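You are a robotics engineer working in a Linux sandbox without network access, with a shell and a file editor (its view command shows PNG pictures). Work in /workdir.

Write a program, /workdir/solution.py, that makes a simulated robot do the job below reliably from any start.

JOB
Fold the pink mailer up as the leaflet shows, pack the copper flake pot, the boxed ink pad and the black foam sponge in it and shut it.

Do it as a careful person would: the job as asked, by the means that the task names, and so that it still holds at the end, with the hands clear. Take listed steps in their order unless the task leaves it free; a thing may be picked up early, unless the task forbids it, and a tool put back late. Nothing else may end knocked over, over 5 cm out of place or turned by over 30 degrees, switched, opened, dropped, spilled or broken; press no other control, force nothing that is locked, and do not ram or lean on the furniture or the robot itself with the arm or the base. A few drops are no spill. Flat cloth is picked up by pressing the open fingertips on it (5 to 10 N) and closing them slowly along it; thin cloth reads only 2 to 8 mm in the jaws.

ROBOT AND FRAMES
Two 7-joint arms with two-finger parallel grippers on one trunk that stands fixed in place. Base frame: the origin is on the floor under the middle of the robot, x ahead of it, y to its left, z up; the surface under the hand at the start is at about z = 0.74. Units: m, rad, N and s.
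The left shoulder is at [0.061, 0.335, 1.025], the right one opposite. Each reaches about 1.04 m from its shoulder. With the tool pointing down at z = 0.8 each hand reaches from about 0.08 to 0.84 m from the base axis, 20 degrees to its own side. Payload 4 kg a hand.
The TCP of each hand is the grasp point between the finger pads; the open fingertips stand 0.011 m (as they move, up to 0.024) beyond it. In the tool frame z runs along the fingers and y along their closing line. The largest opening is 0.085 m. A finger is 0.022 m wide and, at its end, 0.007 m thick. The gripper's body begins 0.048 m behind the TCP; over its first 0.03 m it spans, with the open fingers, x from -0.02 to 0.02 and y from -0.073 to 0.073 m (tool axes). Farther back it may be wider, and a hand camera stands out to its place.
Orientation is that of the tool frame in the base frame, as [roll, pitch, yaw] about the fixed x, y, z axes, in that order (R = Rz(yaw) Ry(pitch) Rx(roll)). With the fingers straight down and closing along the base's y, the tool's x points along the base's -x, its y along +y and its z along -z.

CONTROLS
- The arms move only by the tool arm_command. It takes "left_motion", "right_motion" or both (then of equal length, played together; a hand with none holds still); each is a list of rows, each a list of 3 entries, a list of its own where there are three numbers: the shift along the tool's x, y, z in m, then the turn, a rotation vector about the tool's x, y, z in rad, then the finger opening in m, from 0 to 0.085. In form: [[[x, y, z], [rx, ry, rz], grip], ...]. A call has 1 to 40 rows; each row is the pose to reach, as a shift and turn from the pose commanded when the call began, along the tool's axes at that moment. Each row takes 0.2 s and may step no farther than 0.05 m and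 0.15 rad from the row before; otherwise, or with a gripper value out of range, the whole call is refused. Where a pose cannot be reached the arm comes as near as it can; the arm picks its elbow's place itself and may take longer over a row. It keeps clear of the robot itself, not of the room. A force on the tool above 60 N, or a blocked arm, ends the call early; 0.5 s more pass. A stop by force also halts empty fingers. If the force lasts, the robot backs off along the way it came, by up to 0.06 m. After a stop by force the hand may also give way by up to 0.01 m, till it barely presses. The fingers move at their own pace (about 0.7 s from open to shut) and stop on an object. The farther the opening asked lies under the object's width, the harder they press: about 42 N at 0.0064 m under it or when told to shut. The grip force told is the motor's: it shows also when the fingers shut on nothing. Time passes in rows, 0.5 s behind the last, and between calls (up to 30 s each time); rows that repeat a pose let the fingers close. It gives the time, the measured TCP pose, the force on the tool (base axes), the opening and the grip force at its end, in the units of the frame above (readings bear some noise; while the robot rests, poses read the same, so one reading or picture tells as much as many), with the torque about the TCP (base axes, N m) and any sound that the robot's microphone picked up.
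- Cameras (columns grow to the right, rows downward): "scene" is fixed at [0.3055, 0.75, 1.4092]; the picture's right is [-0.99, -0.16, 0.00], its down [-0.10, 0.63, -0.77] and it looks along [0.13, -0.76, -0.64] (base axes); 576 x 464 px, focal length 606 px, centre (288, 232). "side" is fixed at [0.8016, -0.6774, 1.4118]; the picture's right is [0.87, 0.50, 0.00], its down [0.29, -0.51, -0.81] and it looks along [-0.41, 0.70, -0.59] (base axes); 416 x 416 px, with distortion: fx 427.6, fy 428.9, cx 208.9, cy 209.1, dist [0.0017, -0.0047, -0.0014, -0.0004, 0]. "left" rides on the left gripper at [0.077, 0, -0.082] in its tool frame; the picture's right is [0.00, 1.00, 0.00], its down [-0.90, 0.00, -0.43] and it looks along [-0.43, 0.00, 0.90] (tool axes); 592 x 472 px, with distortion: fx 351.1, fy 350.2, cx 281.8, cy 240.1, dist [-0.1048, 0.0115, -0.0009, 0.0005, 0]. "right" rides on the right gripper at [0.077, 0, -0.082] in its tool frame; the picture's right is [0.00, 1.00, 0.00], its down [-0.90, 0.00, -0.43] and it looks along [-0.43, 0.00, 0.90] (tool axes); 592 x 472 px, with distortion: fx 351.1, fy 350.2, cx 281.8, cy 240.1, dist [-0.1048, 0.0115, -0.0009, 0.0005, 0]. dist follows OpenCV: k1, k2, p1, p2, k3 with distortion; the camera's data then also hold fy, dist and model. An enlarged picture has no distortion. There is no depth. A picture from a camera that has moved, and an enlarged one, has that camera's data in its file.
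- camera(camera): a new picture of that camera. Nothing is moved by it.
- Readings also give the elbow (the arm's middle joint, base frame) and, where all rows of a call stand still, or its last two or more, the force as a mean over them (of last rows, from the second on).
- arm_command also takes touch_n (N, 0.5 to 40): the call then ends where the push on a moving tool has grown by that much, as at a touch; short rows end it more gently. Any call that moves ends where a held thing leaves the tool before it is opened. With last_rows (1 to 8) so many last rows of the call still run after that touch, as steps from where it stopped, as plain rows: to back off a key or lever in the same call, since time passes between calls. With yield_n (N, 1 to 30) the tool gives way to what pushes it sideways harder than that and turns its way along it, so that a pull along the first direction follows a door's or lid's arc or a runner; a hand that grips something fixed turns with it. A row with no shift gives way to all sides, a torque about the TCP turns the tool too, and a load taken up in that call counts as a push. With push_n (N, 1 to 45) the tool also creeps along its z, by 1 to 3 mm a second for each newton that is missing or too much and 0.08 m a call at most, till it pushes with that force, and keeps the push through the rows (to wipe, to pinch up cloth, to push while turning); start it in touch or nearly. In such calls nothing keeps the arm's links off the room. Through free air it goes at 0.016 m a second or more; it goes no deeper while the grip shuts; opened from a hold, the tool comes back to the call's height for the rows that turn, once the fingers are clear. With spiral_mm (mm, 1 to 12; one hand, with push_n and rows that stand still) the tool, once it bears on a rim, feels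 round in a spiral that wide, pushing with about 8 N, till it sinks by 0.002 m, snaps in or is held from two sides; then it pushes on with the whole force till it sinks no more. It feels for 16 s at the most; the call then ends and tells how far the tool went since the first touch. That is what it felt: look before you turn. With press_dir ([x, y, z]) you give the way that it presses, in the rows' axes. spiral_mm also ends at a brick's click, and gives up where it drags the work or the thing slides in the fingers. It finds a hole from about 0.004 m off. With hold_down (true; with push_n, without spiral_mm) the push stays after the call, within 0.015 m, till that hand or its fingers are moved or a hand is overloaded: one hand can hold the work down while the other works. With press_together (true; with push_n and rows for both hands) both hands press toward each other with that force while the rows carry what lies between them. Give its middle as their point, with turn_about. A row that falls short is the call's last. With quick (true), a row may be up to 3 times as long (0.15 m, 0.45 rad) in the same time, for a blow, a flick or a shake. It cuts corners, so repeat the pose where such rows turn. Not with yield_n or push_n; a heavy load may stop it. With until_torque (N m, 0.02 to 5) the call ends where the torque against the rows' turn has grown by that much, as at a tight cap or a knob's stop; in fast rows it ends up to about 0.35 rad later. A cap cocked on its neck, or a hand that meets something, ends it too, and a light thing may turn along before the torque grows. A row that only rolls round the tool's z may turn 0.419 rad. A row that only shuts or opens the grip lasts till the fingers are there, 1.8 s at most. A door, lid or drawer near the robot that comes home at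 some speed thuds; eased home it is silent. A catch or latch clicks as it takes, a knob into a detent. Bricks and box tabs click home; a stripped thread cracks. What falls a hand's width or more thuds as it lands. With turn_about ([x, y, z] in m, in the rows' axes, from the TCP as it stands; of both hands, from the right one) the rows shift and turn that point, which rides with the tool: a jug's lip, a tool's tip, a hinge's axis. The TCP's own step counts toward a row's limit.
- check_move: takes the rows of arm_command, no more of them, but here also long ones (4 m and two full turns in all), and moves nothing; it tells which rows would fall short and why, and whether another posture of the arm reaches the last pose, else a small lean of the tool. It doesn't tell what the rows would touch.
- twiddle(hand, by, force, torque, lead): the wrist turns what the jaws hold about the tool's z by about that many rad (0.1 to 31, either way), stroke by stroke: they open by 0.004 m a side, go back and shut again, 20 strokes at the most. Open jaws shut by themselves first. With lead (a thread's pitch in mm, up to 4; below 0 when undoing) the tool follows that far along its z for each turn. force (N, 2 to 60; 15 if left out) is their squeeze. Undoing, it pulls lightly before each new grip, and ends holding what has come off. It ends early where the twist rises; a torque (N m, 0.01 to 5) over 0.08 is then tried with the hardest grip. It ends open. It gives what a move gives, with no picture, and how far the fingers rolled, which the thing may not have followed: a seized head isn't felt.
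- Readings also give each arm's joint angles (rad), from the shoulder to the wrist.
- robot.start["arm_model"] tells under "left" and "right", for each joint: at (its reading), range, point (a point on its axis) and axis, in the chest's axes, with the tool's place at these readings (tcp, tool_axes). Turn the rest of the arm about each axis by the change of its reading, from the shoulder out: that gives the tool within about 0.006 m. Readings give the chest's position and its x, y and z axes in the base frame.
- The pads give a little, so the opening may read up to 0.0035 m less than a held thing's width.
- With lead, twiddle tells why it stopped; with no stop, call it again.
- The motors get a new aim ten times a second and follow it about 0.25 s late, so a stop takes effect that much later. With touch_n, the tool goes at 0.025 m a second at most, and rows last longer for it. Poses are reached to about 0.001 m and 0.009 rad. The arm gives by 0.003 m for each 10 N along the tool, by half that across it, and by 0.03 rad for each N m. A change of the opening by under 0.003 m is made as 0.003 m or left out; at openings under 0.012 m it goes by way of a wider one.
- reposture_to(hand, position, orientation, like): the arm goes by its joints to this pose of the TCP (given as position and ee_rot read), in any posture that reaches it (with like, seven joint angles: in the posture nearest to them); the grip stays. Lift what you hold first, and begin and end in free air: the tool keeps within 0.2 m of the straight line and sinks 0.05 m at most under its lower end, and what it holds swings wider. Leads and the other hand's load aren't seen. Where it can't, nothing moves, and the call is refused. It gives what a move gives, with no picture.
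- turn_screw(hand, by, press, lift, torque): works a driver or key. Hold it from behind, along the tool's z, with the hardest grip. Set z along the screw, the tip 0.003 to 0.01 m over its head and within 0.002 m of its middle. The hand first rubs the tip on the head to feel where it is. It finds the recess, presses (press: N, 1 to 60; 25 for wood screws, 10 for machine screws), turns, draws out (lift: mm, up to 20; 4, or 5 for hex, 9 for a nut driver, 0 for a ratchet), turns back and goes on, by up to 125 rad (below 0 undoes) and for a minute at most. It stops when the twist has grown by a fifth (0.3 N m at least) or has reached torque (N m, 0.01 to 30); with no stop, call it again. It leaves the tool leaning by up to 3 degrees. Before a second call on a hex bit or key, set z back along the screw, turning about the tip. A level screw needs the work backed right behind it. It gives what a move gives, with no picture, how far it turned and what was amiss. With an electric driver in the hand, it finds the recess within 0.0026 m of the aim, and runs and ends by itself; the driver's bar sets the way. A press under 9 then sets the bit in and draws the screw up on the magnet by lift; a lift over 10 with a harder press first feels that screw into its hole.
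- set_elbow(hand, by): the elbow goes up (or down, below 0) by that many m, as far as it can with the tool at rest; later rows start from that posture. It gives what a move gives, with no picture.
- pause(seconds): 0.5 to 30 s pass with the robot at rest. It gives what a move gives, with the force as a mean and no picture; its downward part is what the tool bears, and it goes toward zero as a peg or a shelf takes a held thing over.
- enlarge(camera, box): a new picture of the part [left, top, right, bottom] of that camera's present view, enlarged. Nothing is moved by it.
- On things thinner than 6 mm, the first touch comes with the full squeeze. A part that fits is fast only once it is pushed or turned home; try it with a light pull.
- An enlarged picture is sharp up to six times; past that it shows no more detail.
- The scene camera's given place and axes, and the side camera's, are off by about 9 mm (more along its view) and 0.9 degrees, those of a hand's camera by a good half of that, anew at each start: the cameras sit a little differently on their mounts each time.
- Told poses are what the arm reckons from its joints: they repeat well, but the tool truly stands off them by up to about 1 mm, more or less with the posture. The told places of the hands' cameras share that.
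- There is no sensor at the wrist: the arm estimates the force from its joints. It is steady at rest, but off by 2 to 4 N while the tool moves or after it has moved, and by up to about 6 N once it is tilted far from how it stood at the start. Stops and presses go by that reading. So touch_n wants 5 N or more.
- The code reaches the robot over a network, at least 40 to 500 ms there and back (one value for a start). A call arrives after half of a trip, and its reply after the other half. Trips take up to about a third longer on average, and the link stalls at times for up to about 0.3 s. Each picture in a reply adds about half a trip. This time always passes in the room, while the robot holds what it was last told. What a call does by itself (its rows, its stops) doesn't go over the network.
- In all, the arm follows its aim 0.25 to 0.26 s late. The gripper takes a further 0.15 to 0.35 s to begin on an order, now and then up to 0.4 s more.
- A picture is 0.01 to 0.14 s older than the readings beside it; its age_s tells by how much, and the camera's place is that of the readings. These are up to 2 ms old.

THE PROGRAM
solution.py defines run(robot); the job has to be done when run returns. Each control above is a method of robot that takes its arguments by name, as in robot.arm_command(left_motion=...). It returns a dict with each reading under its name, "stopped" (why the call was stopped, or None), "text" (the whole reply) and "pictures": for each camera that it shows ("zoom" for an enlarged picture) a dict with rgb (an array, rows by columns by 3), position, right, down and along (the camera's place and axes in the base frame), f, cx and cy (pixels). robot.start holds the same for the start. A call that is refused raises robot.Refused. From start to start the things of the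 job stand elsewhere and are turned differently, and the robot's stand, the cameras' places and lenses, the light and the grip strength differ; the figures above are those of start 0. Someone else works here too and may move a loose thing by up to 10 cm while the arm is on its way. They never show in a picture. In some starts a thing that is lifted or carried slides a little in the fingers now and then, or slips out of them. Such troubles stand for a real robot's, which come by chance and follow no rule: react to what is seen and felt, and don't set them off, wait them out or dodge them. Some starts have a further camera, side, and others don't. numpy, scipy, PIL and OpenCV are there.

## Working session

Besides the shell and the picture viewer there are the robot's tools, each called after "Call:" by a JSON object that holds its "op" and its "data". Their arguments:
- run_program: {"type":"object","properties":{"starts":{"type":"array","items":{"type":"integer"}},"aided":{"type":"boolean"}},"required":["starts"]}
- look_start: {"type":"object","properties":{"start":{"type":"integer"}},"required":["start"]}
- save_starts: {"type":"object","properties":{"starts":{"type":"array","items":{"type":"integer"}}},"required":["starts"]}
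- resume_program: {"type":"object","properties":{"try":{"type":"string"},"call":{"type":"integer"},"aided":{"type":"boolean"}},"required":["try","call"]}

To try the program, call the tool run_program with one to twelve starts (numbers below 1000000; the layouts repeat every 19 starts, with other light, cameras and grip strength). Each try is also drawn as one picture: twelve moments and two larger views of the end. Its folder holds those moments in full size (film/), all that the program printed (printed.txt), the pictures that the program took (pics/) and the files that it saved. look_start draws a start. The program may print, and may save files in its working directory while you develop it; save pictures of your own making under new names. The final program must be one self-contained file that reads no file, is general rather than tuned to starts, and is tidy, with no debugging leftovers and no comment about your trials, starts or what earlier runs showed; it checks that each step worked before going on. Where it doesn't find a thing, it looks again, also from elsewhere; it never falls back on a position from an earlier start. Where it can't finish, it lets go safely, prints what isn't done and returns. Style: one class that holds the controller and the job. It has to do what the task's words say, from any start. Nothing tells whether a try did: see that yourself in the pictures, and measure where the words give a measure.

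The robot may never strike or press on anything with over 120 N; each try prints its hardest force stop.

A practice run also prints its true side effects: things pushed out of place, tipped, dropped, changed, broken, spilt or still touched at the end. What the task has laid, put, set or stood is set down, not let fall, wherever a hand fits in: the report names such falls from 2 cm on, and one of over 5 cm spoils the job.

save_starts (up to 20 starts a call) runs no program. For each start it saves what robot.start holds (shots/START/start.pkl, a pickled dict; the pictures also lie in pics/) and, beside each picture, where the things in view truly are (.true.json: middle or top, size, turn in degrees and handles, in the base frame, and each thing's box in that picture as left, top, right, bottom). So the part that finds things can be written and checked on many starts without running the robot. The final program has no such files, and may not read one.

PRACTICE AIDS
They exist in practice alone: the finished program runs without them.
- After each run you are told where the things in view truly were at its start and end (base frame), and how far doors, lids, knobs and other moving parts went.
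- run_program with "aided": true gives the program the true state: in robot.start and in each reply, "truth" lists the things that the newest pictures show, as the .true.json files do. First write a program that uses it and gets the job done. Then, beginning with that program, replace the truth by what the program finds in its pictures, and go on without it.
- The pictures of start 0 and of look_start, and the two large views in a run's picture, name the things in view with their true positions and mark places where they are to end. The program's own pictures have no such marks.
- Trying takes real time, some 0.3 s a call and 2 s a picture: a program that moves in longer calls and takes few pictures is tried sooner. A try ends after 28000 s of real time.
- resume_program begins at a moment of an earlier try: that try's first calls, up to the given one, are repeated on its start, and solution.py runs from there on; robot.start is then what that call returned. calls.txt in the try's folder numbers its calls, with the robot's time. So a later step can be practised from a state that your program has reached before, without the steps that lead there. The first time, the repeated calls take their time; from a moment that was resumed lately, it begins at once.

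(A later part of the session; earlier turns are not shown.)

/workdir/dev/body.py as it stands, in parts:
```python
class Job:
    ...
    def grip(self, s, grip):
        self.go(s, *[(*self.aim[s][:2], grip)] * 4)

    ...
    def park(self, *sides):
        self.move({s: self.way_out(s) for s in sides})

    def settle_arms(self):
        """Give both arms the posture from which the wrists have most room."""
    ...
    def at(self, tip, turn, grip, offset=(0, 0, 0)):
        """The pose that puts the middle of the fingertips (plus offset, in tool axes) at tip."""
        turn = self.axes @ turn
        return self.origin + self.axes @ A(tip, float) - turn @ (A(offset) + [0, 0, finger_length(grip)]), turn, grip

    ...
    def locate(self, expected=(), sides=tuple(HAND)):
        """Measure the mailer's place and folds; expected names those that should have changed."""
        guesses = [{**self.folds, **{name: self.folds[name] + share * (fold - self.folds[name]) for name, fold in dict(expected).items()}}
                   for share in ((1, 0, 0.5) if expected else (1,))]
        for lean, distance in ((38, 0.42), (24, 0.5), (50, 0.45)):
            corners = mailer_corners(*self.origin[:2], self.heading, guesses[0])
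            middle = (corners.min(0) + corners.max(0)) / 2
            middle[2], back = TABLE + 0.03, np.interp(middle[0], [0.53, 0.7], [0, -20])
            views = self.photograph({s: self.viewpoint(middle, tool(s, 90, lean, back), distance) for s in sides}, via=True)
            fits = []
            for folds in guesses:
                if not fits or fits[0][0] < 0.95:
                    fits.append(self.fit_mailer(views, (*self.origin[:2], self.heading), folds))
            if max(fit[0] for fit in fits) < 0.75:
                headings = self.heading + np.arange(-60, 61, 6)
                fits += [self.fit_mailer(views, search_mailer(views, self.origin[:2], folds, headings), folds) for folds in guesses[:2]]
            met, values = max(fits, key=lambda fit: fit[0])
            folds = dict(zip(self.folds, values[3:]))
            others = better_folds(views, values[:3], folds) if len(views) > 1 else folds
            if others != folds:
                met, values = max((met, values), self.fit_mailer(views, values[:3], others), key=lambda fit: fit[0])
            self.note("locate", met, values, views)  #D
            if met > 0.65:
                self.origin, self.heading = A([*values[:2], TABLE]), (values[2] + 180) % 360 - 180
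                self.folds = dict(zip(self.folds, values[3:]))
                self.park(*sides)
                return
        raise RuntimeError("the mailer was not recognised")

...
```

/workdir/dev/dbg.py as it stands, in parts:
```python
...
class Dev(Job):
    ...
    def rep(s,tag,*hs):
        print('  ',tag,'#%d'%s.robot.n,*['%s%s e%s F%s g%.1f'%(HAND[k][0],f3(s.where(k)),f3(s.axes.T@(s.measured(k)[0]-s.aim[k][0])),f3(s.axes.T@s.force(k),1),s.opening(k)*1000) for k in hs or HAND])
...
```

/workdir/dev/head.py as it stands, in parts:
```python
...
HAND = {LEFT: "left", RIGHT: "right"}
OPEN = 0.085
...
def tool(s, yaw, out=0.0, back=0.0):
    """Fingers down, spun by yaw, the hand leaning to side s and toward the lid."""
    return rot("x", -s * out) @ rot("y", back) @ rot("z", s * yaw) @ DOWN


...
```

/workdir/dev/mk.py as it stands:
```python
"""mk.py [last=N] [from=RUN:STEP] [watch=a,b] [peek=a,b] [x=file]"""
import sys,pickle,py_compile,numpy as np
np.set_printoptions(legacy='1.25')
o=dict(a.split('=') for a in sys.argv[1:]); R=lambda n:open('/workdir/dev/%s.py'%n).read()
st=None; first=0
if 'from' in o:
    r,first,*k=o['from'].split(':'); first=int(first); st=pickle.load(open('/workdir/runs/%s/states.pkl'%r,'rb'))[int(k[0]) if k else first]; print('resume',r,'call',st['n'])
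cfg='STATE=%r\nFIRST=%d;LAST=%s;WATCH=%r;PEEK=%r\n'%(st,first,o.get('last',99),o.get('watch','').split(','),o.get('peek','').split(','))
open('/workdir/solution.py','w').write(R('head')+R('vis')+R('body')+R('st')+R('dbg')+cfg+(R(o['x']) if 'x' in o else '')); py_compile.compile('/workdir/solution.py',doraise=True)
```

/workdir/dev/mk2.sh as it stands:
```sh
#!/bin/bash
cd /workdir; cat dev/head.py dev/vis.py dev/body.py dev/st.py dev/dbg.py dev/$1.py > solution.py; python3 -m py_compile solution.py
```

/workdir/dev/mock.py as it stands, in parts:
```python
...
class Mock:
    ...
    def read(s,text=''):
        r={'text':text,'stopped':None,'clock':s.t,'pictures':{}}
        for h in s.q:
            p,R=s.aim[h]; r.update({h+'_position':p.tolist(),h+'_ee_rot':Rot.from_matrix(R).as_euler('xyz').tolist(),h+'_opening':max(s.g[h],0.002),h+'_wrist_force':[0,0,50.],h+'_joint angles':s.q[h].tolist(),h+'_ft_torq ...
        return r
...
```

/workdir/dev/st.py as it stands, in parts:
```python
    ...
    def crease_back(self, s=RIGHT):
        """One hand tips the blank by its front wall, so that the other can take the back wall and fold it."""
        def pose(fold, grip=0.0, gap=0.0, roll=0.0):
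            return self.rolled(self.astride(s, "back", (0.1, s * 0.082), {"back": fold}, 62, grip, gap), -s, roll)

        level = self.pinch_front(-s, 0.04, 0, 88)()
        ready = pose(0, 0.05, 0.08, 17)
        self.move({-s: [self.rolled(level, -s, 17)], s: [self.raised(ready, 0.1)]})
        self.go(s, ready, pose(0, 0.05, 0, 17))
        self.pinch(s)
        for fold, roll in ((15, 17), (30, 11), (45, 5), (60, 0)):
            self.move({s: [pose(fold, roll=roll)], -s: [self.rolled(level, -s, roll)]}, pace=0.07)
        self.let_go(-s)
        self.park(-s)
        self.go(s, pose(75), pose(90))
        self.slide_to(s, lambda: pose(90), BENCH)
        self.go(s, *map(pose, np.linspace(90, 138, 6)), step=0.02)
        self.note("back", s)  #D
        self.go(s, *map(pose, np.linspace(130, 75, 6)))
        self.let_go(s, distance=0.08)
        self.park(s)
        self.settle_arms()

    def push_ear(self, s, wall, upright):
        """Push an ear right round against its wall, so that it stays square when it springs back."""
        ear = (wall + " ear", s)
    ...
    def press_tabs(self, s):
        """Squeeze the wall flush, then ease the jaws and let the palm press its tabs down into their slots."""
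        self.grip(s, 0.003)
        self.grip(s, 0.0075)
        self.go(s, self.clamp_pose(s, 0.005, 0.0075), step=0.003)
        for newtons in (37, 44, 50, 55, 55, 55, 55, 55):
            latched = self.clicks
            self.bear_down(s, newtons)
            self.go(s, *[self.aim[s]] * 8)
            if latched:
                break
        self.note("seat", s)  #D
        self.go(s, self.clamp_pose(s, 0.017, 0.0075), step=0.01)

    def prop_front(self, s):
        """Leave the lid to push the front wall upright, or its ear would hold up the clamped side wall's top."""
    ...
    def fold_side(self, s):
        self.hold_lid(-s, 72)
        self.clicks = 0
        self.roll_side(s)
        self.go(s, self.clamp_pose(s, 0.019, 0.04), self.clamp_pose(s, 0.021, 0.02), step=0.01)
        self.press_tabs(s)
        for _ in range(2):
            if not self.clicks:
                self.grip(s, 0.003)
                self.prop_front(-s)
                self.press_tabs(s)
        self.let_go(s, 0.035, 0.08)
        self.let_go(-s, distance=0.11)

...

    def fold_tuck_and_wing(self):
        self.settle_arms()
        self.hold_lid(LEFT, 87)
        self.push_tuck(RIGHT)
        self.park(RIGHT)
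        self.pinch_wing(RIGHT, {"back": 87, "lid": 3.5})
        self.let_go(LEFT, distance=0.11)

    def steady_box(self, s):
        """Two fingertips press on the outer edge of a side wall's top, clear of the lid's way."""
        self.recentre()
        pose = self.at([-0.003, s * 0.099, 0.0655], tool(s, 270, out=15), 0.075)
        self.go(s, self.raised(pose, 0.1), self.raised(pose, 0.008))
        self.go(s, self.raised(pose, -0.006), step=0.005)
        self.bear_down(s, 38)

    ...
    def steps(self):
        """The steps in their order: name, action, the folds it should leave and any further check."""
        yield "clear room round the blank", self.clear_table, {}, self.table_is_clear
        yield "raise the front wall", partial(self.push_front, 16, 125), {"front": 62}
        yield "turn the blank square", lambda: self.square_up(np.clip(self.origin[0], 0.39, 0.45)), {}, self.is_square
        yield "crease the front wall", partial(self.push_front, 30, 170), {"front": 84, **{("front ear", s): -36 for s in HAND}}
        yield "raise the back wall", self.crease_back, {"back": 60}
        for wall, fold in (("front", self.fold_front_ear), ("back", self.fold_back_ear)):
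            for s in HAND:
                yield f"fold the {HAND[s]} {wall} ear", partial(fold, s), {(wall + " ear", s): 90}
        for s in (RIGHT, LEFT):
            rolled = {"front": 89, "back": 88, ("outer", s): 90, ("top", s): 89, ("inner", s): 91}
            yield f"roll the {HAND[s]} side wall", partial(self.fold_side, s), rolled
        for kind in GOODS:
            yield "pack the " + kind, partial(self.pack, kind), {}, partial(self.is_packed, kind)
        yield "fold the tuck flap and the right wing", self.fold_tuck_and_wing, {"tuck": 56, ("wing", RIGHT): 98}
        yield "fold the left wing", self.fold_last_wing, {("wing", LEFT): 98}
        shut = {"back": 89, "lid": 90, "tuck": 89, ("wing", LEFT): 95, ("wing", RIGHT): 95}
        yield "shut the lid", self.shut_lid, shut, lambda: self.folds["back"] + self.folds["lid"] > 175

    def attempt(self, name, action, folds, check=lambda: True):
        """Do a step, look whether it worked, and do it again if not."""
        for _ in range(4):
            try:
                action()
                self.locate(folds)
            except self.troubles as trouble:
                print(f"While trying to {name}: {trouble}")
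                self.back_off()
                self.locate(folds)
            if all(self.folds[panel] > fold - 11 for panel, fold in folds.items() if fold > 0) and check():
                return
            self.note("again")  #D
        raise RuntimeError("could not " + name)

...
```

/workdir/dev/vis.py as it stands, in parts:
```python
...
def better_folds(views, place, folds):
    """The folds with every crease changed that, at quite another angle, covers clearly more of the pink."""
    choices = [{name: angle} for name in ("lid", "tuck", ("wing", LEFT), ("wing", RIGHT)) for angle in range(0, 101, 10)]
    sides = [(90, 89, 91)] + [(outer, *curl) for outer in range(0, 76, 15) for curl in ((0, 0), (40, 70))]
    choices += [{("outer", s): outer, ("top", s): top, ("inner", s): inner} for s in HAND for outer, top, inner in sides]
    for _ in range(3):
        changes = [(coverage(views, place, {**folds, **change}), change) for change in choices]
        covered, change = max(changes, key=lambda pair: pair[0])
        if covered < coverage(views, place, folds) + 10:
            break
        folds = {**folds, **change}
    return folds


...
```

View /workdir/tmp/leaf.png

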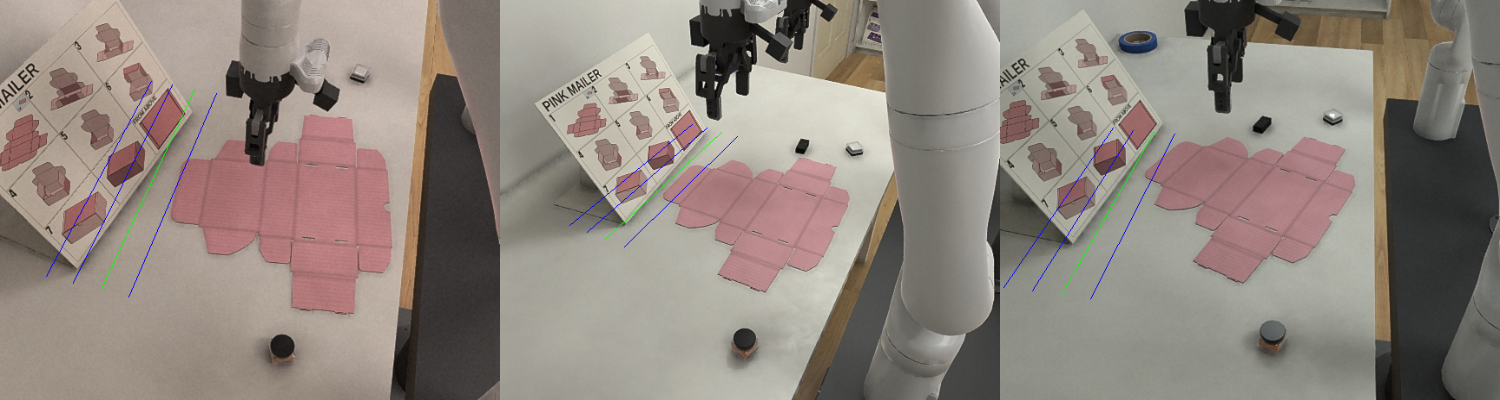

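```bash
cd /workdir && python3 - <<'E'
def sub(f,a,b):
    t=open(f).read(); assert t.count(a)==1,(f,a,t.count(a)); open(f,'w').write(t.replace(a,b))
S,B='dev/st.py','dev/body.py'
sub(B,"            met, values = max(fits, key=lambda fit: fit[0])\n","            met, values = max(fits, key=lambda fit: fit[0] + 0.04 * (fit is fits[0]))\n")
sub(S,"pose = self.at([-0.003, s * 0.099, 0.0655], tool(s, 270, out=15), 0.075)","pose = self.at([-0.001, s * 0.099, 0.0655], tool(s, 270, out=15), OPEN)")
sub(S,'{"front": 84, **{("front ear", s): -36 for s in HAND}}','{"front": 82, **{("front ear", s): -29 for s in HAND}}')
sub(S,"if all(self.folds[panel] > fold - 11 for panel, fold in folds.items() if fold > 0) and check():","if all(np.sign(fold) * (fold - self.folds[panel]) < 11 for panel, fold in folds.items()) and check():")
sub(S,"            try:\n                action()\n","            try:\n                self.settle_arms()\n                action()\n")
sub(S,"        self.park(s)\n        self.settle_arms()\n\n    def push_ear","        self.park(s)\n        self.settle_arms()\n\n    def push_ear")
sub(S,"    def fold_tuck_and_wing(self):\n        self.settle_arms()\n","    def fold_tuck_and_wing(self):\n")
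sub(S,"(37, 44, 50, 55, 55, 55, 55, 55)","(37, 44, 50, 55, 55, 55)")
sub(S,"""        for _ in range(2):
            if not self.clicks:
                self.grip(s, 0.003)
                self.prop_front(-s)
                self.press_tabs(s)
""","""        for _ in range(3):
            if not self.clicks:
                self.grip(s, 0.003)
                self.prop_front(-s)
                self.press_tabs(s)
        if not self.clicks:
            print(f"The tabs of the {HAND[s]} side wall were not heard to click home.")
""")
E
cat > dev/x11.py <<'E'
_sb=Job.steady_box
def sb(self,s):
    _sb(self,s); self.rep('anchor',s)
Dev.steady_box=sb
_eo=Job.ease_off
def eo(self,s):
    if self.k>15: self.rep('anchor end',s)
    _eo(self,s)
Dev.ease_off=eo
E
python3 dev/mk.py x=x11
```

```text
(no output)
```

Call:
{"op": "run_program", "data": {"starts": [38,43,44,45,47,48,49,50,51,52,54,56], "aided": true}}

```text
start 38: the program ran to its end; ended at 851 s after 402 calls; force stops 0; side effects: none; picture: runs/071_start38/film.png
truly, at the start (base frame, m): pink mailer middle [0.384, -0.021, 0.741], turned -110.0 degrees; copper flake pot middle [0.35, 0.314, 0.756], turned 162.0 degrees; pink mailer inside top [0.388, -0.022, 0.743], turned -110.0 degrees; boxed ink pad middle [0.294, -0.332, 0.751], turned 137.0 degrees; black foam sponge middle [0.456, -0.275, 0.749]; pink mailer left wall top middle [0.439, 0.129, 0.741], turned to 0.0 degrees (shut 90.0, open 0.0); pink mailer left inner wall middle [0.451, 0.162, 0.741], turned to 0.0 degrees (shut 90.0, open 0.0); pink mailer left outer wall middle [0.427, 0.097, 0.741], turned to -0.0 degrees (shut 90.0, open 0.0); pink mailer left front ear middle [0.342, 0.117, 0.741], turned to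 -0.0 degrees (shut 90.0, open 0.0); pink mailer left back ear middle [0.505, 0.057, 0.741], turned to 0.0 degrees (shut 90.0, open 0.0); pink mailer right lid wing middle [0.512, -0.18, 0.741], turned to 0.0 degrees (shut 90.0, open 0.0); pink mailer left lid wing middle [0.584, 0.018, 0.741], turned to 0.0 degrees (shut 90.0, open 0.0); pink mailer right back ear middle [0.426, -0.158, 0.741], turned to 0.0 degrees (shut 90.0, open 0.0); pink mailer front wall middle [0.302, 0.009, 0.741], turned to 0.0 degrees (shut 90.0, open 0.0); pink mailer back wall middle [0.467, -0.051, 0.741], turned to -0.0 degrees (shut 90.0, open 0.0); pink mailer right inner wall middle [0.317, -0.203, 0.741], turned to 0.0 degrees (shut 90.0, open 0.0)
truly, at the end (base frame, m): pink mailer middle [0.497, 0.004, 0.741], turned -89.0 degrees; copper flake pot middle [0.523, 0.027, 0.759], turned 92.0 degrees; pink mailer inside top [0.501, 0.005, 0.743], turned -89.0 degrees; boxed ink pad middle [0.47, 0.015, 0.754], turned -179.0 degrees; black foam sponge middle [0.52, -0.025, 0.752]; pink mailer left wall top middle [0.496, 0.095, 0.804], turned to 92.0 degrees (shut 90.0, open 0.0); pink mailer right wall top middle [0.498, -0.086, 0.804], turned to 91.7 degrees (shut 90.0, open 0.0); pink mailer left front ear middle [0.464, 0.094, 0.772], turned to 89.5 degrees (shut 90.0, open 0.0); pink mailer left outer wall middle [0.496, 0.098, 0.773], turned to 89.6 degrees (shut 90.0, open 0.0); pink mailer right front ear middle [0.466, -0.086, 0.772], turned to 89.5 degrees (shut 90.0, open 0.0); pink mailer left lid wing middle [0.496, 0.085, 0.781], turned to 94.6 degrees (shut 90.0, open 0.0); pink mailer left inner wall middle [0.496, 0.091, 0.773], turned to 87.3 degrees (shut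 90.0, open 0.0); pink mailer right outer wall middle [0.498, -0.089, 0.773], turned to 89.6 degrees (shut 90.0, open 0.0); pink mailer left back ear middle [0.527, 0.095, 0.771], turned to 89.5 degrees (shut 90.0, open 0.0); pink mailer right inner wall middle [0.498, -0.082, 0.773], turned to 87.6 degrees (shut 90.0, open 0.0); pink mailer right lid wing middle [0.498, -0.076, 0.781], turned to 94.7 degrees (shut 90.0, open 0.0)
truly, parts that move: pink mailer left wall top turns from 90 (shut) to 0 (open) degrees: 0 at the start, 0 to 98.3 on the way, 92 at the end; pink mailer left inner wall turns from 90 (shut) to 0 (open) degrees: 0 at the start, 0 to 107.4 on the way, 87.3 at the end; pink mailer left outer wall turns from 90 (shut) to 0 (open) degrees: -0 at the start, -0.4 to 90.4 on the way, 89.6 at the end; pink mailer left front ear turns from 90 (shut) to 0 (open) degrees: -0 at the start, -37.4 to 171.8 on the way, 89.5 at the end; pink mailer left back ear turns from 90 (shut) to 0 (open) degrees: 0 at the start, -1.4 to 172 on the way, 89.5 at the end; pink mailer right lid wing turns from 90 (shut) to 0 (open) degrees: 0 at the start, -0.7 to 172 on the way, 94.7 at the end; pink mailer left lid wing turns from 90 (shut) to 0 (open) degrees: 0 at the start, -0.8 to 172 on the way, 94.6 at the end; pink mailer right back ear turns from 90 (shut) to 0 (open) degrees: 0 at the start, -0.7 to 172 on the way, 89.5 at the end
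0 again; The mailer is folded, packed and shut.

start 43: the program ran to its end; ended at 978 s after 406 calls; force stops 0; side effects: none; picture: runs/071_start43/film.png
truly, at the start (base frame, m): pink mailer middle [0.49, 0.059, 0.741], turned -66.0 degrees; copper flake pot middle [0.413, 0.369, 0.756], turned 44.0 degrees; pink mailer inside top [0.494, 0.061, 0.743], turned -66.0 degrees; boxed ink pad middle [0.415, -0.223, 0.751], turned 173.0 degrees; black foam sponge middle [0.549, -0.234, 0.749]; pink mailer left inner wall middle [0.411, 0.236, 0.741], turned to 0.0 degrees (shut 90.0, open 0.0); pink mailer left wall top middle [0.425, 0.205, 0.741], turned to 0.0 degrees (shut 90.0, open 0.0); pink mailer left back ear middle [0.522, 0.199, 0.741], turned to 0.0 degrees (shut 90.0, open 0.0); pink mailer left outer wall middle [0.439, 0.173, 0.741], turned to -0.0 degrees (shut 90.0, open 0.0); pink mailer right inner wall middle [0.57, -0.118, 0.741], turned to 0.0 degrees (shut 90.0, open 0.0); pink mailer right wall top middle [0.556, -0.087, 0.741], turned to 0.0 degrees (shut 90.0, open 0.0); pink mailer left lid wing middle [0.607, 0.226, 0.741], turned to 0.0 degrees (shut 90.0, open 0.0); pink mailer right front ear middle [0.458, -0.081, 0.741], turned to -0.0 degrees (shut 90.0, open 0.0); pink mailer right outer wall middle [0.541, -0.055, 0.741], turned to -0.0 degrees (shut 90.0, open 0.0); pink mailer left front ear middle [0.364, 0.128, 0.741], turned to -0.0 degrees (shut 90.0, open 0.0); pink mailer back wall middle [0.571, 0.095, 0.741], turned to -0.0 degrees (shut 90.0, open 0.0)
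truly, at the end (base frame, m): pink mailer middle [0.504, 0.008, 0.741], turned -91.0 degrees; boxed ink pad middle [0.475, 0.018, 0.754], turned -92.0 degrees; black foam sponge middle [0.524, -0.025, 0.752]; pink mailer left wall top middle [0.505, 0.098, 0.804], turned to 93.6 degrees (shut 90.0, open 0.0); pink mailer right wall top middle [0.502, -0.082, 0.804], turned to 92.7 degrees (shut 90.0, open 0.0); pink mailer left outer wall middle [0.505, 0.101, 0.773], turned to 89.6 degrees (shut 90.0, open 0.0); pink mailer left inner wall middle [0.505, 0.094, 0.773], turned to 85.7 degrees (shut 90.0, open 0.0); pink mailer left lid wing middle [0.506, 0.087, 0.781], turned to 97.1 degrees (shut 90.0, open 0.0); pink mailer right front ear middle [0.47, -0.082, 0.772], turned to 89.5 degrees (shut 90.0, open 0.0); pink mailer right outer wall middle [0.502, -0.086, 0.773], turned to 89.6 degrees (shut 90.0, open 0.0); pink mailer right inner wall middle [0.502, -0.078, 0.773], turned to 86.7 degrees (shut 90.0, open 0.0); pink mailer right lid wing middle [0.503, -0.071, 0.781], turned to 97.3 degrees (shut 90.0, open 0.0); pink mailer lid middle [0.505, 0.008, 0.804], turned to 90.0 degrees (shut 90.0, open 0.0); pink mailer tuck flap middle [0.45, 0.009, 0.775], turned to 89.6 degrees (shut 90.0, open 0.0); pink mailer front wall middle [0.447, 0.009, 0.773], turned to 89.5 degrees (shut 90.0, open 0.0)
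truly, parts that move: pink mailer left inner wall turns from 90 (shut) to 0 (open) degrees: 0 at the start, 0 to 109.1 on the way, 85.7 at the end; pink mailer left wall top turns from 90 (shut) to 0 (open) degrees: 0 at the start, 0 to 98.5 on the way, 93.6 at the end; pink mailer left back ear turns from 90 (shut) to 0 (open) degrees: 0 at the start, -1.4 to 172 on the way, 89.5 at the end; pink mailer left outer wall turns from 90 (shut) to 0 (open) degrees: -0 at the start, -0 to 90.4 on the way, 89.6 at the end; pink mailer right inner wall turns from 90 (shut) to 0 (open) degrees: 0 at the start, 0 to 118.7 on the way, 86.7 at the end; pink mailer right wall top turns from 90 (shut) to 0 (open) degrees: 0 at the start, 0 to 94 on the way, 92.7 at the end; pink mailer left lid wing turns from 90 (shut) to 0 (open) degrees: 0 at the start, -0.7 to 172 on the way, 97.1 at the end; pink mailer right front ear turns from 90 (shut) to 0 (open) degrees: -0 at the start, -34.6 to 172 on the way, 89.5 at the end
1 again; The mailer is folded, packed and shut.

start 44: the program ran to its end; ended at 923 s after 392 calls; force stops 0; side effects: none; picture: runs/071_start44/film.png
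truly, at the start (base frame, m): pink mailer middle [0.542, -0.06, 0.741], turned -48.0 degrees; copper flake pot middle [0.501, 0.26, 0.756], turned 159.0 degrees; pink mailer inside top [0.545, -0.058, 0.743], turned -48.0 degrees; boxed ink pad middle [0.452, -0.386, 0.751], turned 104.0 degrees; black foam sponge middle [0.588, -0.396, 0.749]; pink mailer left inner wall middle [0.411, 0.083, 0.741], turned to 0.0 degrees (shut 90.0, open 0.0); pink mailer left wall top middle [0.434, 0.058, 0.741], turned to 0.0 degrees (shut 90.0, open 0.0); pink mailer left outer wall middle [0.458, 0.032, 0.741], turned to -0.0 degrees (shut 90.0, open 0.0); pink mailer left back ear middle [0.528, 0.083, 0.741], turned to 0.0 degrees (shut 90.0, open 0.0); pink mailer left front ear middle [0.401, -0.034, 0.741], turned to -0.0 degrees (shut 90.0, open 0.0); pink mailer left lid wing middle [0.6, 0.135, 0.741], turned to 0.0 degrees (shut 90.0, open 0.0); pink mailer right front ear middle [0.556, -0.204, 0.741], turned to -0.0 degrees (shut 90.0, open 0.0); pink mailer front wall middle [0.477, -0.119, 0.741], turned to 0.0 degrees (shut 90.0, open 0.0); pink mailer back wall middle [0.607, -0.001, 0.741], turned to -0.0 degrees (shut 90.0, open 0.0); pink mailer lid middle [0.671, 0.057, 0.741], turned to -0.0 degrees (shut 90.0, open 0.0); pink mailer right outer wall middle [0.626, -0.153, 0.741], turned to -0.0 degrees (shut 90.0, open 0.0)
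truly, at the end (base frame, m): pink mailer middle [0.495, 0.003, 0.741], turned -90.0 degrees; copper flake pot middle [0.519, 0.027, 0.759], turned 94.0 degrees; pink mailer inside top [0.499, 0.003, 0.743], turned -90.0 degrees; boxed ink pad middle [0.469, 0.014, 0.754], turned -180.0 degrees; black foam sponge middle [0.517, -0.028, 0.752]; pink mailer left wall top middle [0.495, 0.094, 0.804], turned to 91.8 degrees (shut 90.0, open 0.0); pink mailer right wall top middle [0.495, -0.087, 0.804], turned to 92.9 degrees (shut 90.0, open 0.0); pink mailer left front ear middle [0.463, 0.094, 0.772], turned to 89.5 degrees (shut 90.0, open 0.0); pink mailer left outer wall middle [0.495, 0.097, 0.773], turned to 89.6 degrees (shut 90.0, open 0.0); pink mailer right front ear middle [0.463, -0.087, 0.772], turned to 89.5 degrees (shut 90.0, open 0.0); pink mailer left inner wall middle [0.495, 0.09, 0.773], turned to 87.6 degrees (shut 90.0, open 0.0); pink mailer right outer wall middle [0.495, -0.09, 0.773], turned to 89.6 degrees (shut 90.0, open 0.0); pink mailer left lid wing middle [0.495, 0.082, 0.781], turned to 97.3 degrees (shut 90.0, open 0.0); pink mailer right inner wall middle [0.495, -0.083, 0.773], turned to 86.4 degrees (shut 90.0, open 0.0); pink mailer right lid wing middle [0.495, -0.076, 0.781], turned to 97.2 degrees (shut 90.0, open 0.0); pink mailer left back ear middle [0.526, 0.094, 0.771], turned to 89.5 degrees (shut 90.0, open 0.0)
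truly, parts that move: pink mailer left inner wall turns from 90 (shut) to 0 (open) degrees: 0 at the start, 0 to 107.4 on the way, 87.6 at the end; pink mailer left wall top turns from 90 (shut) to 0 (open) degrees: 0 at the start, 0 to 99.1 on the way, 91.8 at the end; pink mailer left outer wall turns from 90 (shut) to 0 (open) degrees: -0 at the start, -0.1 to 90.4 on the way, 89.6 at the end; pink mailer left back ear turns from 90 (shut) to 0 (open) degrees: 0 at the start, -1.4 to 172 on the way, 89.5 at the end; pink mailer left front ear turns from 90 (shut) to 0 (open) degrees: -0 at the start, -34.9 to 172 on the way, 89.5 at the end; pink mailer left lid wing turns from 90 (shut) to 0 (open) degrees: 0 at the start, -0.8 to 172 on the way, 97.3 at the end; pink mailer right front ear turns from 90 (shut) to 0 (open) degrees: -0 at the start, -34.9 to 172 on the way, 89.5 at the end; pink mailer front wall turns from 90 (shut) to 0 (open) degrees: 0 at the start, 0 to 150.3 on the way, 89.2 at the end
0 again; The mailer is folded, packed and shut.

start 45: the program ran to its end; ended at 904 s after 423 calls; force stops 0; side effects: none; picture: runs/071_start45/film.png
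truly, at the start (base frame, m): pink mailer middle [0.531, -0.001, 0.741], turned 111.0 degrees; copper flake pot middle [0.393, 0.274, 0.756], turned -165.0 degrees; pink mailer inside top [0.528, -0.002, 0.743], turned 111.0 degrees; boxed ink pad middle [0.404, -0.306, 0.751], turned -76.0 degrees; black foam sponge middle [0.489, -0.265, 0.749]; pink mailer right inner wall middle [0.463, 0.181, 0.741], turned to 0.0 degrees (shut 90.0, open 0.0); pink mailer right wall top middle [0.475, 0.149, 0.741], turned to 0.0 degrees (shut 90.0, open 0.0); pink mailer right outer wall middle [0.487, 0.116, 0.741], turned to -0.0 degrees (shut 90.0, open 0.0); pink mailer right front ear middle [0.572, 0.137, 0.741], turned to -0.0 degrees (shut 90.0, open 0.0); pink mailer right back ear middle [0.41, 0.076, 0.741], turned to 0.0 degrees (shut 90.0, open 0.0); pink mailer left lid wing middle [0.405, -0.161, 0.741], turned to 0.0 degrees (shut 90.0, open 0.0); pink mailer left back ear middle [0.491, -0.139, 0.741], turned to 0.0 degrees (shut 90.0, open 0.0); pink mailer left inner wall middle [0.6, -0.182, 0.741], turned to 0.0 degrees (shut 90.0, open 0.0); pink mailer front wall middle [0.613, 0.03, 0.741], turned to 0.0 degrees (shut 90.0, open 0.0); pink mailer left wall top middle [0.588, -0.15, 0.741], turned to 0.0 degrees (shut 90.0, open 0.0); pink mailer left outer wall middle [0.575, -0.118, 0.741], turned to -0.0 degrees (shut 90.0, open 0.0)
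truly, at the end (base frame, m): pink mailer middle [0.498, 0.006, 0.741], turned -89.0 degrees; copper flake pot middle [0.522, 0.029, 0.759], turned 180.0 degrees; pink mailer inside top [0.502, 0.006, 0.743], turned -89.0 degrees; boxed ink pad middle [0.47, 0.015, 0.754], turned 1.0 degrees; black foam sponge middle [0.522, -0.026, 0.752]; pink mailer left wall top middle [0.497, 0.096, 0.804], turned to 93.0 degrees (shut 90.0, open 0.0); pink mailer right wall top middle [0.5, -0.084, 0.805], turned to 87.4 degrees (shut 90.0, open 0.0); pink mailer left front ear middle [0.465, 0.096, 0.772], turned to 89.5 degrees (shut 90.0, open 0.0); pink mailer left outer wall middle [0.497, 0.099, 0.773], turned to 89.6 degrees (shut 90.0, open 0.0); pink mailer left lid wing middle [0.497, 0.086, 0.781], turned to 95.3 degrees (shut 90.0, open 0.0); pink mailer left inner wall middle [0.497, 0.092, 0.773], turned to 86.3 degrees (shut 90.0, open 0.0); pink mailer right outer wall middle [0.5, -0.088, 0.773], turned to 89.6 degrees (shut 90.0, open 0.0); pink mailer right inner wall middle [0.499, -0.08, 0.774], turned to 92.0 degrees (shut 90.0, open 0.0); pink mailer right lid wing middle [0.5, -0.072, 0.781], turned to 100.2 degrees (shut 90.0, open 0.0); pink mailer lid middle [0.498, 0.006, 0.804], turned to 89.4 degrees (shut 90.0, open 0.0); pink mailer tuck flap middle [0.444, 0.005, 0.776], turned to 90.2 degrees (shut 90.0, open 0.0)
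truly, parts that move: pink mailer right inner wall turns from 90 (shut) to 0 (open) degrees: 0 at the start, 0 to 120.8 on the way, 92 at the end; pink mailer right wall top turns from 90 (shut) to 0 (open) degrees: 0 at the start, 0 to 88.7 on the way, 87.4 at the end; pink mailer right outer wall turns from 90 (shut) to 0 (open) degrees: -0 at the start, -0 to 94.1 on the way, 89.6 at the end; pink mailer right front ear turns from 90 (shut) to 0 (open) degrees: -0 at the start, -34.4 to 172 on the way, 89.5 at the end; pink mailer right back ear turns from 90 (shut) to 0 (open) degrees: 0 at the start, -0.8 to 172 on the way, 89.5 at the end; pink mailer left lid wing turns from 90 (shut) to 0 (open) degrees: 0 at the start, -1.5 to 172 on the way, 95.3 at the end; pink mailer left back ear turns from 90 (shut) to 0 (open) degrees: 0 at the start, -1.3 to 172 on the way, 89.5 at the end; pink mailer left inner wall turns from 90 (shut) to 0 (open) degrees: 0 at the start, 0 to 108.4 on the way, 86.3 at the end
1 again; The mailer is folded, packed and shut.

start 47: the program ran to its end; ended at 1028 s after 469 calls; force stops 0; side effects: none; picture: runs/071_start47/film.png
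truly, at the start (base frame, m): pink mailer middle [0.569, -0.043, 0.741], turned -40.0 degrees; copper flake pot middle [0.433, 0.236, 0.756], turned -45.0 degrees; pink mailer inside top [0.571, -0.04, 0.743], turned -40.0 degrees; boxed ink pad middle [0.468, -0.38, 0.751], turned 83.0 degrees; black foam sponge middle [0.584, -0.318, 0.749]; pink mailer left back ear middle [0.537, 0.098, 0.741], turned to 0.0 degrees (shut 90.0, open 0.0); pink mailer left outer wall middle [0.473, 0.038, 0.741], turned to -0.0 degrees (shut 90.0, open 0.0); pink mailer left wall top middle [0.447, 0.061, 0.741], turned to 0.0 degrees (shut 90.0, open 0.0); pink mailer left lid wing middle [0.601, 0.159, 0.741], turned to 0.0 degrees (shut 90.0, open 0.0); pink mailer back wall middle [0.626, 0.025, 0.741], turned to -0.0 degrees (shut 90.0, open 0.0); pink mailer left inner wall middle [0.421, 0.083, 0.741], turned to 0.0 degrees (shut 90.0, open 0.0); pink mailer lid middle [0.681, 0.09, 0.741], turned to -0.0 degrees (shut 90.0, open 0.0); pink mailer left front ear middle [0.425, -0.034, 0.741], turned to -0.0 degrees (shut 90.0, open 0.0); pink mailer right front ear middle [0.6, -0.183, 0.741], turned to -0.0 degrees (shut 90.0, open 0.0); pink mailer front wall middle [0.512, -0.11, 0.741], turned to 0.0 degrees (shut 90.0, open 0.0); pink mailer tuck flap middle [0.735, 0.153, 0.741], turned to -0.0 degrees (shut 90.0, open 0.0)
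truly, at the end (base frame, m): pink mailer middle [0.496, 0.003, 0.741], turned -90.0 degrees; copper flake pot middle [0.521, 0.025, 0.759], turned -86.0 degrees; boxed ink pad middle [0.468, 0.013, 0.754], turned 180.0 degrees; black foam sponge middle [0.519, -0.03, 0.752]; pink mailer left wall top middle [0.496, 0.093, 0.805], turned to 87.8 degrees (shut 90.0, open 0.0); pink mailer right wall top middle [0.496, -0.088, 0.804], turned to 92.9 degrees (shut 90.0, open 0.0); pink mailer left outer wall middle [0.496, 0.096, 0.773], turned to 89.6 degrees (shut 90.0, open 0.0); pink mailer right outer wall middle [0.496, -0.091, 0.773], turned to 89.6 degrees (shut 90.0, open 0.0); pink mailer left inner wall middle [0.496, 0.089, 0.774], turned to 91.6 degrees (shut 90.0, open 0.0); pink mailer left lid wing middle [0.496, 0.082, 0.78], turned to 95.8 degrees (shut 90.0, open 0.0); pink mailer right inner wall middle [0.496, -0.084, 0.773], turned to 86.4 degrees (shut 90.0, open 0.0); pink mailer right lid wing middle [0.497, -0.077, 0.78], turned to 95.8 degrees (shut 90.0, open 0.0); pink mailer lid middle [0.496, 0.003, 0.803], turned to 90.2 degrees (shut 90.0, open 0.0); pink mailer tuck flap middle [0.442, 0.003, 0.774], turned to 89.4 degrees (shut 90.0, open 0.0); pink mailer front wall middle [0.439, 0.003, 0.773], turned to 89.2 degrees (shut 90.0, open 0.0)
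truly, parts that move: pink mailer left back ear turns from 90 (shut) to 0 (open) degrees: 0 at the start, -1.3 to 172 on the way, 89.5 at the end; pink mailer left outer wall turns from 90 (shut) to 0 (open) degrees: -0 at the start, -0 to 90.4 on the way, 89.6 at the end; pink mailer left wall top turns from 90 (shut) to 0 (open) degrees: 0 at the start, 0 to 98.2 on the way, 87.8 at the end; pink mailer left lid wing turns from 90 (shut) to 0 (open) degrees: 0 at the start, -2.1 to 172 on the way, 95.8 at the end; pink mailer back wall turns from 90 (shut) to 0 (open) degrees: -0 at the start, -0.2 to 136.2 on the way, 91.1 at the end; pink mailer left inner wall turns from 90 (shut) to 0 (open) degrees: 0 at the start, 0 to 109.8 on the way, 91.6 at the end; pink mailer lid turns from 90 (shut) to 0 (open) degrees: -0 at the start, -3.5 to 90.2 on the way, 90.2 at the end; pink mailer left front ear turns from 90 (shut) to 0 (open) degrees: -0 at the start, -33 to 172 on the way, 89.5 at the end
1 again; The mailer is folded, packed and shut.

start 48: the program ran to its end; ended at 799 s after 384 calls; force stops 0; side effects: none; picture: runs/071_start48/film.png
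truly, at the start (base frame, m): pink mailer middle [0.35, -0.038, 0.741], turned -82.0 degrees; copper flake pot middle [0.37, 0.272, 0.756], turned -156.0 degrees; pink mailer inside top [0.354, -0.037, 0.743], turned -82.0 degrees; boxed ink pad middle [0.333, -0.406, 0.751], turned -105.0 degrees; black foam sponge middle [0.418, -0.358, 0.749]; pink mailer left lid wing middle [0.508, 0.091, 0.741], turned to 0.0 degrees (shut 90.0, open 0.0); pink mailer lid middle [0.523, -0.013, 0.741], turned to -0.0 degrees (shut 90.0, open 0.0); pink mailer tuck flap middle [0.604, -0.001, 0.741], turned to -0.0 degrees (shut 90.0, open 0.0); pink mailer left back ear middle [0.419, 0.088, 0.741], turned to 0.0 degrees (shut 90.0, open 0.0); pink mailer back wall middle [0.437, -0.025, 0.741], turned to -0.0 degrees (shut 90.0, open 0.0); pink mailer right lid wing middle [0.538, -0.117, 0.741], turned to 0.0 degrees (shut 90.0, open 0.0); mailer leaflet middle [0.796, -0.011, 0.873], turned -100.0 degrees; pink mailer left outer wall middle [0.332, 0.086, 0.741], turned to -0.0 degrees (shut 90.0, open 0.0); pink mailer left wall top middle [0.327, 0.12, 0.741], turned to 0.0 degrees (shut 90.0, open 0.0); pink mailer left inner wall middle [0.322, 0.154, 0.741], turned to 0.0 degrees (shut 90.0, open 0.0); pink mailer right back ear middle [0.452, -0.139, 0.741], turned to 0.0 degrees (shut 90.0, open 0.0)
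truly, at the end (base frame, m): pink mailer middle [0.499, 0.005, 0.741], turned -90.0 degrees; copper flake pot middle [0.521, 0.027, 0.759], turned 180.0 degrees; boxed ink pad middle [0.472, 0.016, 0.754], turned -90.0 degrees; black foam sponge middle [0.523, -0.026, 0.752]; pink mailer left wall top middle [0.499, 0.095, 0.804], turned to 93.1 degrees (shut 90.0, open 0.0); pink mailer right wall top middle [0.499, -0.085, 0.804], turned to 91.4 degrees (shut 90.0, open 0.0); pink mailer left front ear middle [0.468, 0.095, 0.772], turned to 89.5 degrees (shut 90.0, open 0.0); pink mailer left outer wall middle [0.499, 0.098, 0.773], turned to 89.6 degrees (shut 90.0, open 0.0); pink mailer left lid wing middle [0.5, 0.085, 0.781], turned to 95.1 degrees (shut 90.0, open 0.0); pink mailer right front ear middle [0.467, -0.085, 0.772], turned to 89.5 degrees (shut 90.0, open 0.0); pink mailer left inner wall middle [0.499, 0.091, 0.773], turned to 86.3 degrees (shut 90.0, open 0.0); pink mailer right outer wall middle [0.499, -0.089, 0.773], turned to 89.6 degrees (shut 90.0, open 0.0); pink mailer left back ear middle [0.53, 0.095, 0.771], turned to 89.5 degrees (shut 90.0, open 0.0); pink mailer right lid wing middle [0.499, -0.075, 0.781], turned to 94.9 degrees (shut 90.0, open 0.0); pink mailer right inner wall middle [0.499, -0.082, 0.773], turned to 88.0 degrees (shut 90.0, open 0.0); pink mailer lid middle [0.5, 0.005, 0.804], turned to 89.1 degrees (shut 90.0, open 0.0)
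truly, parts that move: pink mailer left lid wing turns from 90 (shut) to 0 (open) degrees: 0 at the start, -0.8 to 172 on the way, 95.1 at the end; pink mailer lid turns from 90 (shut) to 0 (open) degrees: -0 at the start, -3.4 to 89.1 on the way, 89.1 at the end; pink mailer tuck flap turns from 90 (shut) to 0 (open) degrees: -0 at the start, -0 to 103.6 on the way, 90.5 at the end; pink mailer left back ear turns from 90 (shut) to 0 (open) degrees: 0 at the start, -1.4 to 172 on the way, 89.5 at the end; pink mailer back wall turns from 90 (shut) to 0 (open) degrees: -0 at the start, -0.2 to 136.1 on the way, 90.5 at the end; pink mailer right lid wing turns from 90 (shut) to 0 (open) degrees: 0 at the start, -1.3 to 172 on the way, 94.9 at the end; pink mailer left outer wall turns from 90 (shut) to 0 (open) degrees: -0 at the start, -0.1 to 90.4 on the way, 89.6 at the end; pink mailer left wall top turns from 90 (shut) to 0 (open) degrees: 0 at the start, 0 to 98.5 on the way, 93.1 at the end
0 again; The mailer is folded, packed and shut.

start 49: the program ran to its end; ended at 960 s after 471 calls; force stops 0; side effects: none; picture: runs/071_start49/film.png
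truly, at the start (base frame, m): pink mailer middle [0.533, 0.044, 0.741], turned -103.0 degrees; copper flake pot middle [0.458, 0.336, 0.756], turned -133.0 degrees; pink mailer inside top [0.537, 0.043, 0.743], turned -103.0 degrees; boxed ink pad middle [0.465, -0.272, 0.751], turned -67.0 degrees; black foam sponge middle [0.561, -0.247, 0.749]; pink mailer right inner wall middle [0.489, -0.146, 0.741], turned to 0.0 degrees (shut 90.0, open 0.0); pink mailer right wall top middle [0.497, -0.112, 0.741], turned to 0.0 degrees (shut 90.0, open 0.0); pink mailer right back ear middle [0.592, -0.088, 0.741], turned to 0.0 degrees (shut 90.0, open 0.0); pink mailer left front ear middle [0.474, 0.175, 0.741], turned to -0.0 degrees (shut 90.0, open 0.0); pink mailer right outer wall middle [0.505, -0.078, 0.741], turned to -0.0 degrees (shut 90.0, open 0.0); pink mailer left inner wall middle [0.577, 0.233, 0.741], turned to 0.0 degrees (shut 90.0, open 0.0); pink mailer left wall top middle [0.569, 0.199, 0.741], turned to 0.0 degrees (shut 90.0, open 0.0); pink mailer right lid wing middle [0.68, -0.098, 0.741], turned to 0.0 degrees (shut 90.0, open 0.0); pink mailer left outer wall middle [0.561, 0.165, 0.741], turned to -0.0 degrees (shut 90.0, open 0.0); pink mailer front wall middle [0.448, 0.063, 0.741], turned to 0.0 degrees (shut 90.0, open 0.0); pink mailer left back ear middle [0.643, 0.136, 0.741], turned to 0.0 degrees (shut 90.0, open 0.0)
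truly, at the end (base frame, m): pink mailer middle [0.494, -0.001, 0.741], turned -90.0 degrees; copper flake pot middle [0.522, 0.024, 0.761], turned -180.0 degrees; pink mailer inside top [0.498, -0.001, 0.743], turned -90.0 degrees; boxed ink pad middle [0.46, -0.439, 0.751], turned -67.0 degrees; black foam sponge middle [0.62, -0.42, 0.749]; pink mailer right lid wing middle [0.55, -0.106, 0.86], turned to -0.8 degrees (shut 90.0, open 0.0); pink mailer left lid wing middle [0.55, 0.104, 0.86], turned to -0.5 degrees (shut 90.0, open 0.0); pink mailer right wall top middle [0.494, -0.091, 0.804], turned to 93.0 degrees (shut 90.0, open 0.0); pink mailer left wall top middle [0.494, 0.089, 0.804], turned to 93.1 degrees (shut 90.0, open 0.0); pink mailer right front ear middle [0.462, -0.091, 0.772], turned to 89.5 degrees (shut 90.0, open 0.0); pink mailer right outer wall middle [0.494, -0.095, 0.773], turned to 89.6 degrees (shut 90.0, open 0.0); pink mailer left outer wall middle [0.494, 0.092, 0.773], turned to 89.6 degrees (shut 90.0, open 0.0); pink mailer right inner wall middle [0.494, -0.088, 0.773], turned to 86.3 degrees (shut 90.0, open 0.0); pink mailer left inner wall middle [0.494, 0.085, 0.773], turned to 86.3 degrees (shut 90.0, open 0.0); pink mailer tuck flap middle [0.549, -0.001, 0.942], turned to 0.0 degrees (shut 90.0, open 0.0); pink mailer lid middle [0.549, -0.001, 0.859], turned to 0.2 degrees (shut 90.0, open 0.0)
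truly, parts that move: pink mailer right inner wall turns from 90 (shut) to 0 (open) degrees: 0 at the start, 0 to 120 on the way, 86.3 at the end; pink mailer right wall top turns from 90 (shut) to 0 (open) degrees: 0 at the start, 0 to 94.2 on the way, 93 at the end; pink mailer right back ear turns from 90 (shut) to 0 (open) degrees: 0 at the start, -0.5 to 172 on the way, 89.5 at the end; pink mailer left front ear turns from 90 (shut) to 0 (open) degrees: -0 at the start, -35 to 172 on the way, 89.5 at the end; pink mailer right outer wall turns from 90 (shut) to 0 (open) degrees: -0 at the start, -0 to 93.5 on the way, 89.6 at the end; pink mailer left inner wall turns from 90 (shut) to 0 (open) degrees: 0 at the start, 0 to 107.7 on the way, 86.3 at the end; pink mailer left wall top turns from 90 (shut) to 0 (open) degrees: 0 at the start, 0 to 98.5 on the way, 93.1 at the end; pink mailer right lid wing turns from 90 (shut) to 0 (open) degrees: 0 at the start, -1 to 1.1 on the way, -0.8 at the end
5 again; Stopped: could not pack the copper flake pot. Not done: pack the coppe

start 50: the program ran to its end; ended at 864 s after 418 calls; force stops 0; side effects: none; picture: runs/071_start50/film.png
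truly, at the start (base frame, m): pink mailer middle [0.442, -0.047, 0.741], turned -58.0 degrees; copper flake pot middle [0.426, 0.244, 0.756], turned 143.0 degrees; pink mailer inside top [0.445, -0.045, 0.743], turned -58.0 degrees; boxed ink pad middle [0.389, -0.325, 0.751], turned -62.0 degrees; black foam sponge middle [0.474, -0.375, 0.749]; pink mailer left back ear middle [0.455, 0.096, 0.741], turned to 0.0 degrees (shut 90.0, open 0.0); pink mailer left outer wall middle [0.376, 0.06, 0.741], turned to -0.0 degrees (shut 90.0, open 0.0); pink mailer left wall top middle [0.358, 0.089, 0.741], turned to 0.0 degrees (shut 90.0, open 0.0); pink mailer left lid wing middle [0.536, 0.134, 0.741], turned to 0.0 degrees (shut 90.0, open 0.0); pink mailer left inner wall middle [0.34, 0.119, 0.741], turned to 0.0 degrees (shut 90.0, open 0.0); pink mailer back wall middle [0.517, -0.001, 0.741], turned to -0.0 degrees (shut 90.0, open 0.0); pink mailer lid middle [0.59, 0.044, 0.741], turned to -0.0 degrees (shut 90.0, open 0.0); pink mailer left front ear middle [0.308, 0.006, 0.741], turned to -0.0 degrees (shut 90.0, open 0.0); pink mailer right inner wall middle [0.543, -0.212, 0.741], turned to 0.0 degrees (shut 90.0, open 0.0); pink mailer right front ear middle [0.428, -0.19, 0.741], turned to -0.0 degrees (shut 90.0, open 0.0); pink mailer right wall top middle [0.525, -0.183, 0.741], turned to 0.0 degrees (shut 90.0, open 0.0)
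truly, at the end (base frame, m): pink mailer middle [0.5, 0.005, 0.741], turned -89.0 degrees; copper flake pot middle [0.52, 0.029, 0.759], turned 89.0 degrees; pink mailer inside top [0.504, 0.005, 0.743], turned -89.0 degrees; boxed ink pad middle [0.471, 0.015, 0.754], turned 2.0 degrees; black foam sponge middle [0.523, -0.025, 0.752]; pink mailer left wall top middle [0.498, 0.095, 0.804], turned to 91.5 degrees (shut 90.0, open 0.0); pink mailer right wall top middle [0.502, -0.085, 0.804], turned to 90.9 degrees (shut 90.0, open 0.0); pink mailer left outer wall middle [0.498, 0.099, 0.773], turned to 89.6 degrees (shut 90.0, open 0.0); pink mailer left lid wing middle [0.498, 0.085, 0.781], turned to 95.1 degrees (shut 90.0, open 0.0); pink mailer right outer wall middle [0.502, -0.088, 0.773], turned to 89.6 degrees (shut 90.0, open 0.0); pink mailer right inner wall middle [0.502, -0.081, 0.773], turned to 88.4 degrees (shut 90.0, open 0.0); pink mailer right lid wing middle [0.502, -0.073, 0.781], turned to 99.5 degrees (shut 90.0, open 0.0); pink mailer right back ear middle [0.533, -0.084, 0.771], turned to 89.5 degrees (shut 90.0, open 0.0); pink mailer lid middle [0.5, 0.005, 0.804], turned to 89.3 degrees (shut 90.0, open 0.0); pink mailer tuck flap middle [0.446, 0.004, 0.776], turned to 90.3 degrees (shut 90.0, open 0.0); pink mailer front wall middle [0.443, 0.004, 0.773], turned to 89.3 degrees (shut 90.0, open 0.0)
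truly, parts that move: pink mailer left back ear turns from 90 (shut) to 0 (open) degrees: 0 at the start, -1.3 to 172 on the way, 89.5 at the end; pink mailer left outer wall turns from 90 (shut) to 0 (open) degrees: -0 at the start, -0.2 to 90.4 on the way, 89.6 at the end; pink mailer left wall top turns from 90 (shut) to 0 (open) degrees: 0 at the start, 0 to 98.2 on the way, 91.5 at the end; pink mailer left lid wing turns from 90 (shut) to 0 (open) degrees: 0 at the start, -1.8 to 172 on the way, 95.1 at the end; pink mailer left inner wall turns from 90 (shut) to 0 (open) degrees: 0 at the start, 0 to 107.6 on the way, 87.8 at the end; pink mailer back wall turns from 90 (shut) to 0 (open) degrees: -0 at the start, -0.2 to 136.8 on the way, 91 at the end; pink mailer lid turns from 90 (shut) to 0 (open) degrees: -0 at the start, -5.4 to 89.3 on the way, 89.3 at the end; pink mailer left front ear turns from 90 (shut) to 0 (open) degrees: -0 at the start, -36.8 to 172 on the way, 89.5 at the end
1 again; The mailer is folded, packed and shut.

start 51: the program ran to its end; ended at 986 s after 392 calls; force stops 0; side effects: none; picture: runs/071_start51/film.png
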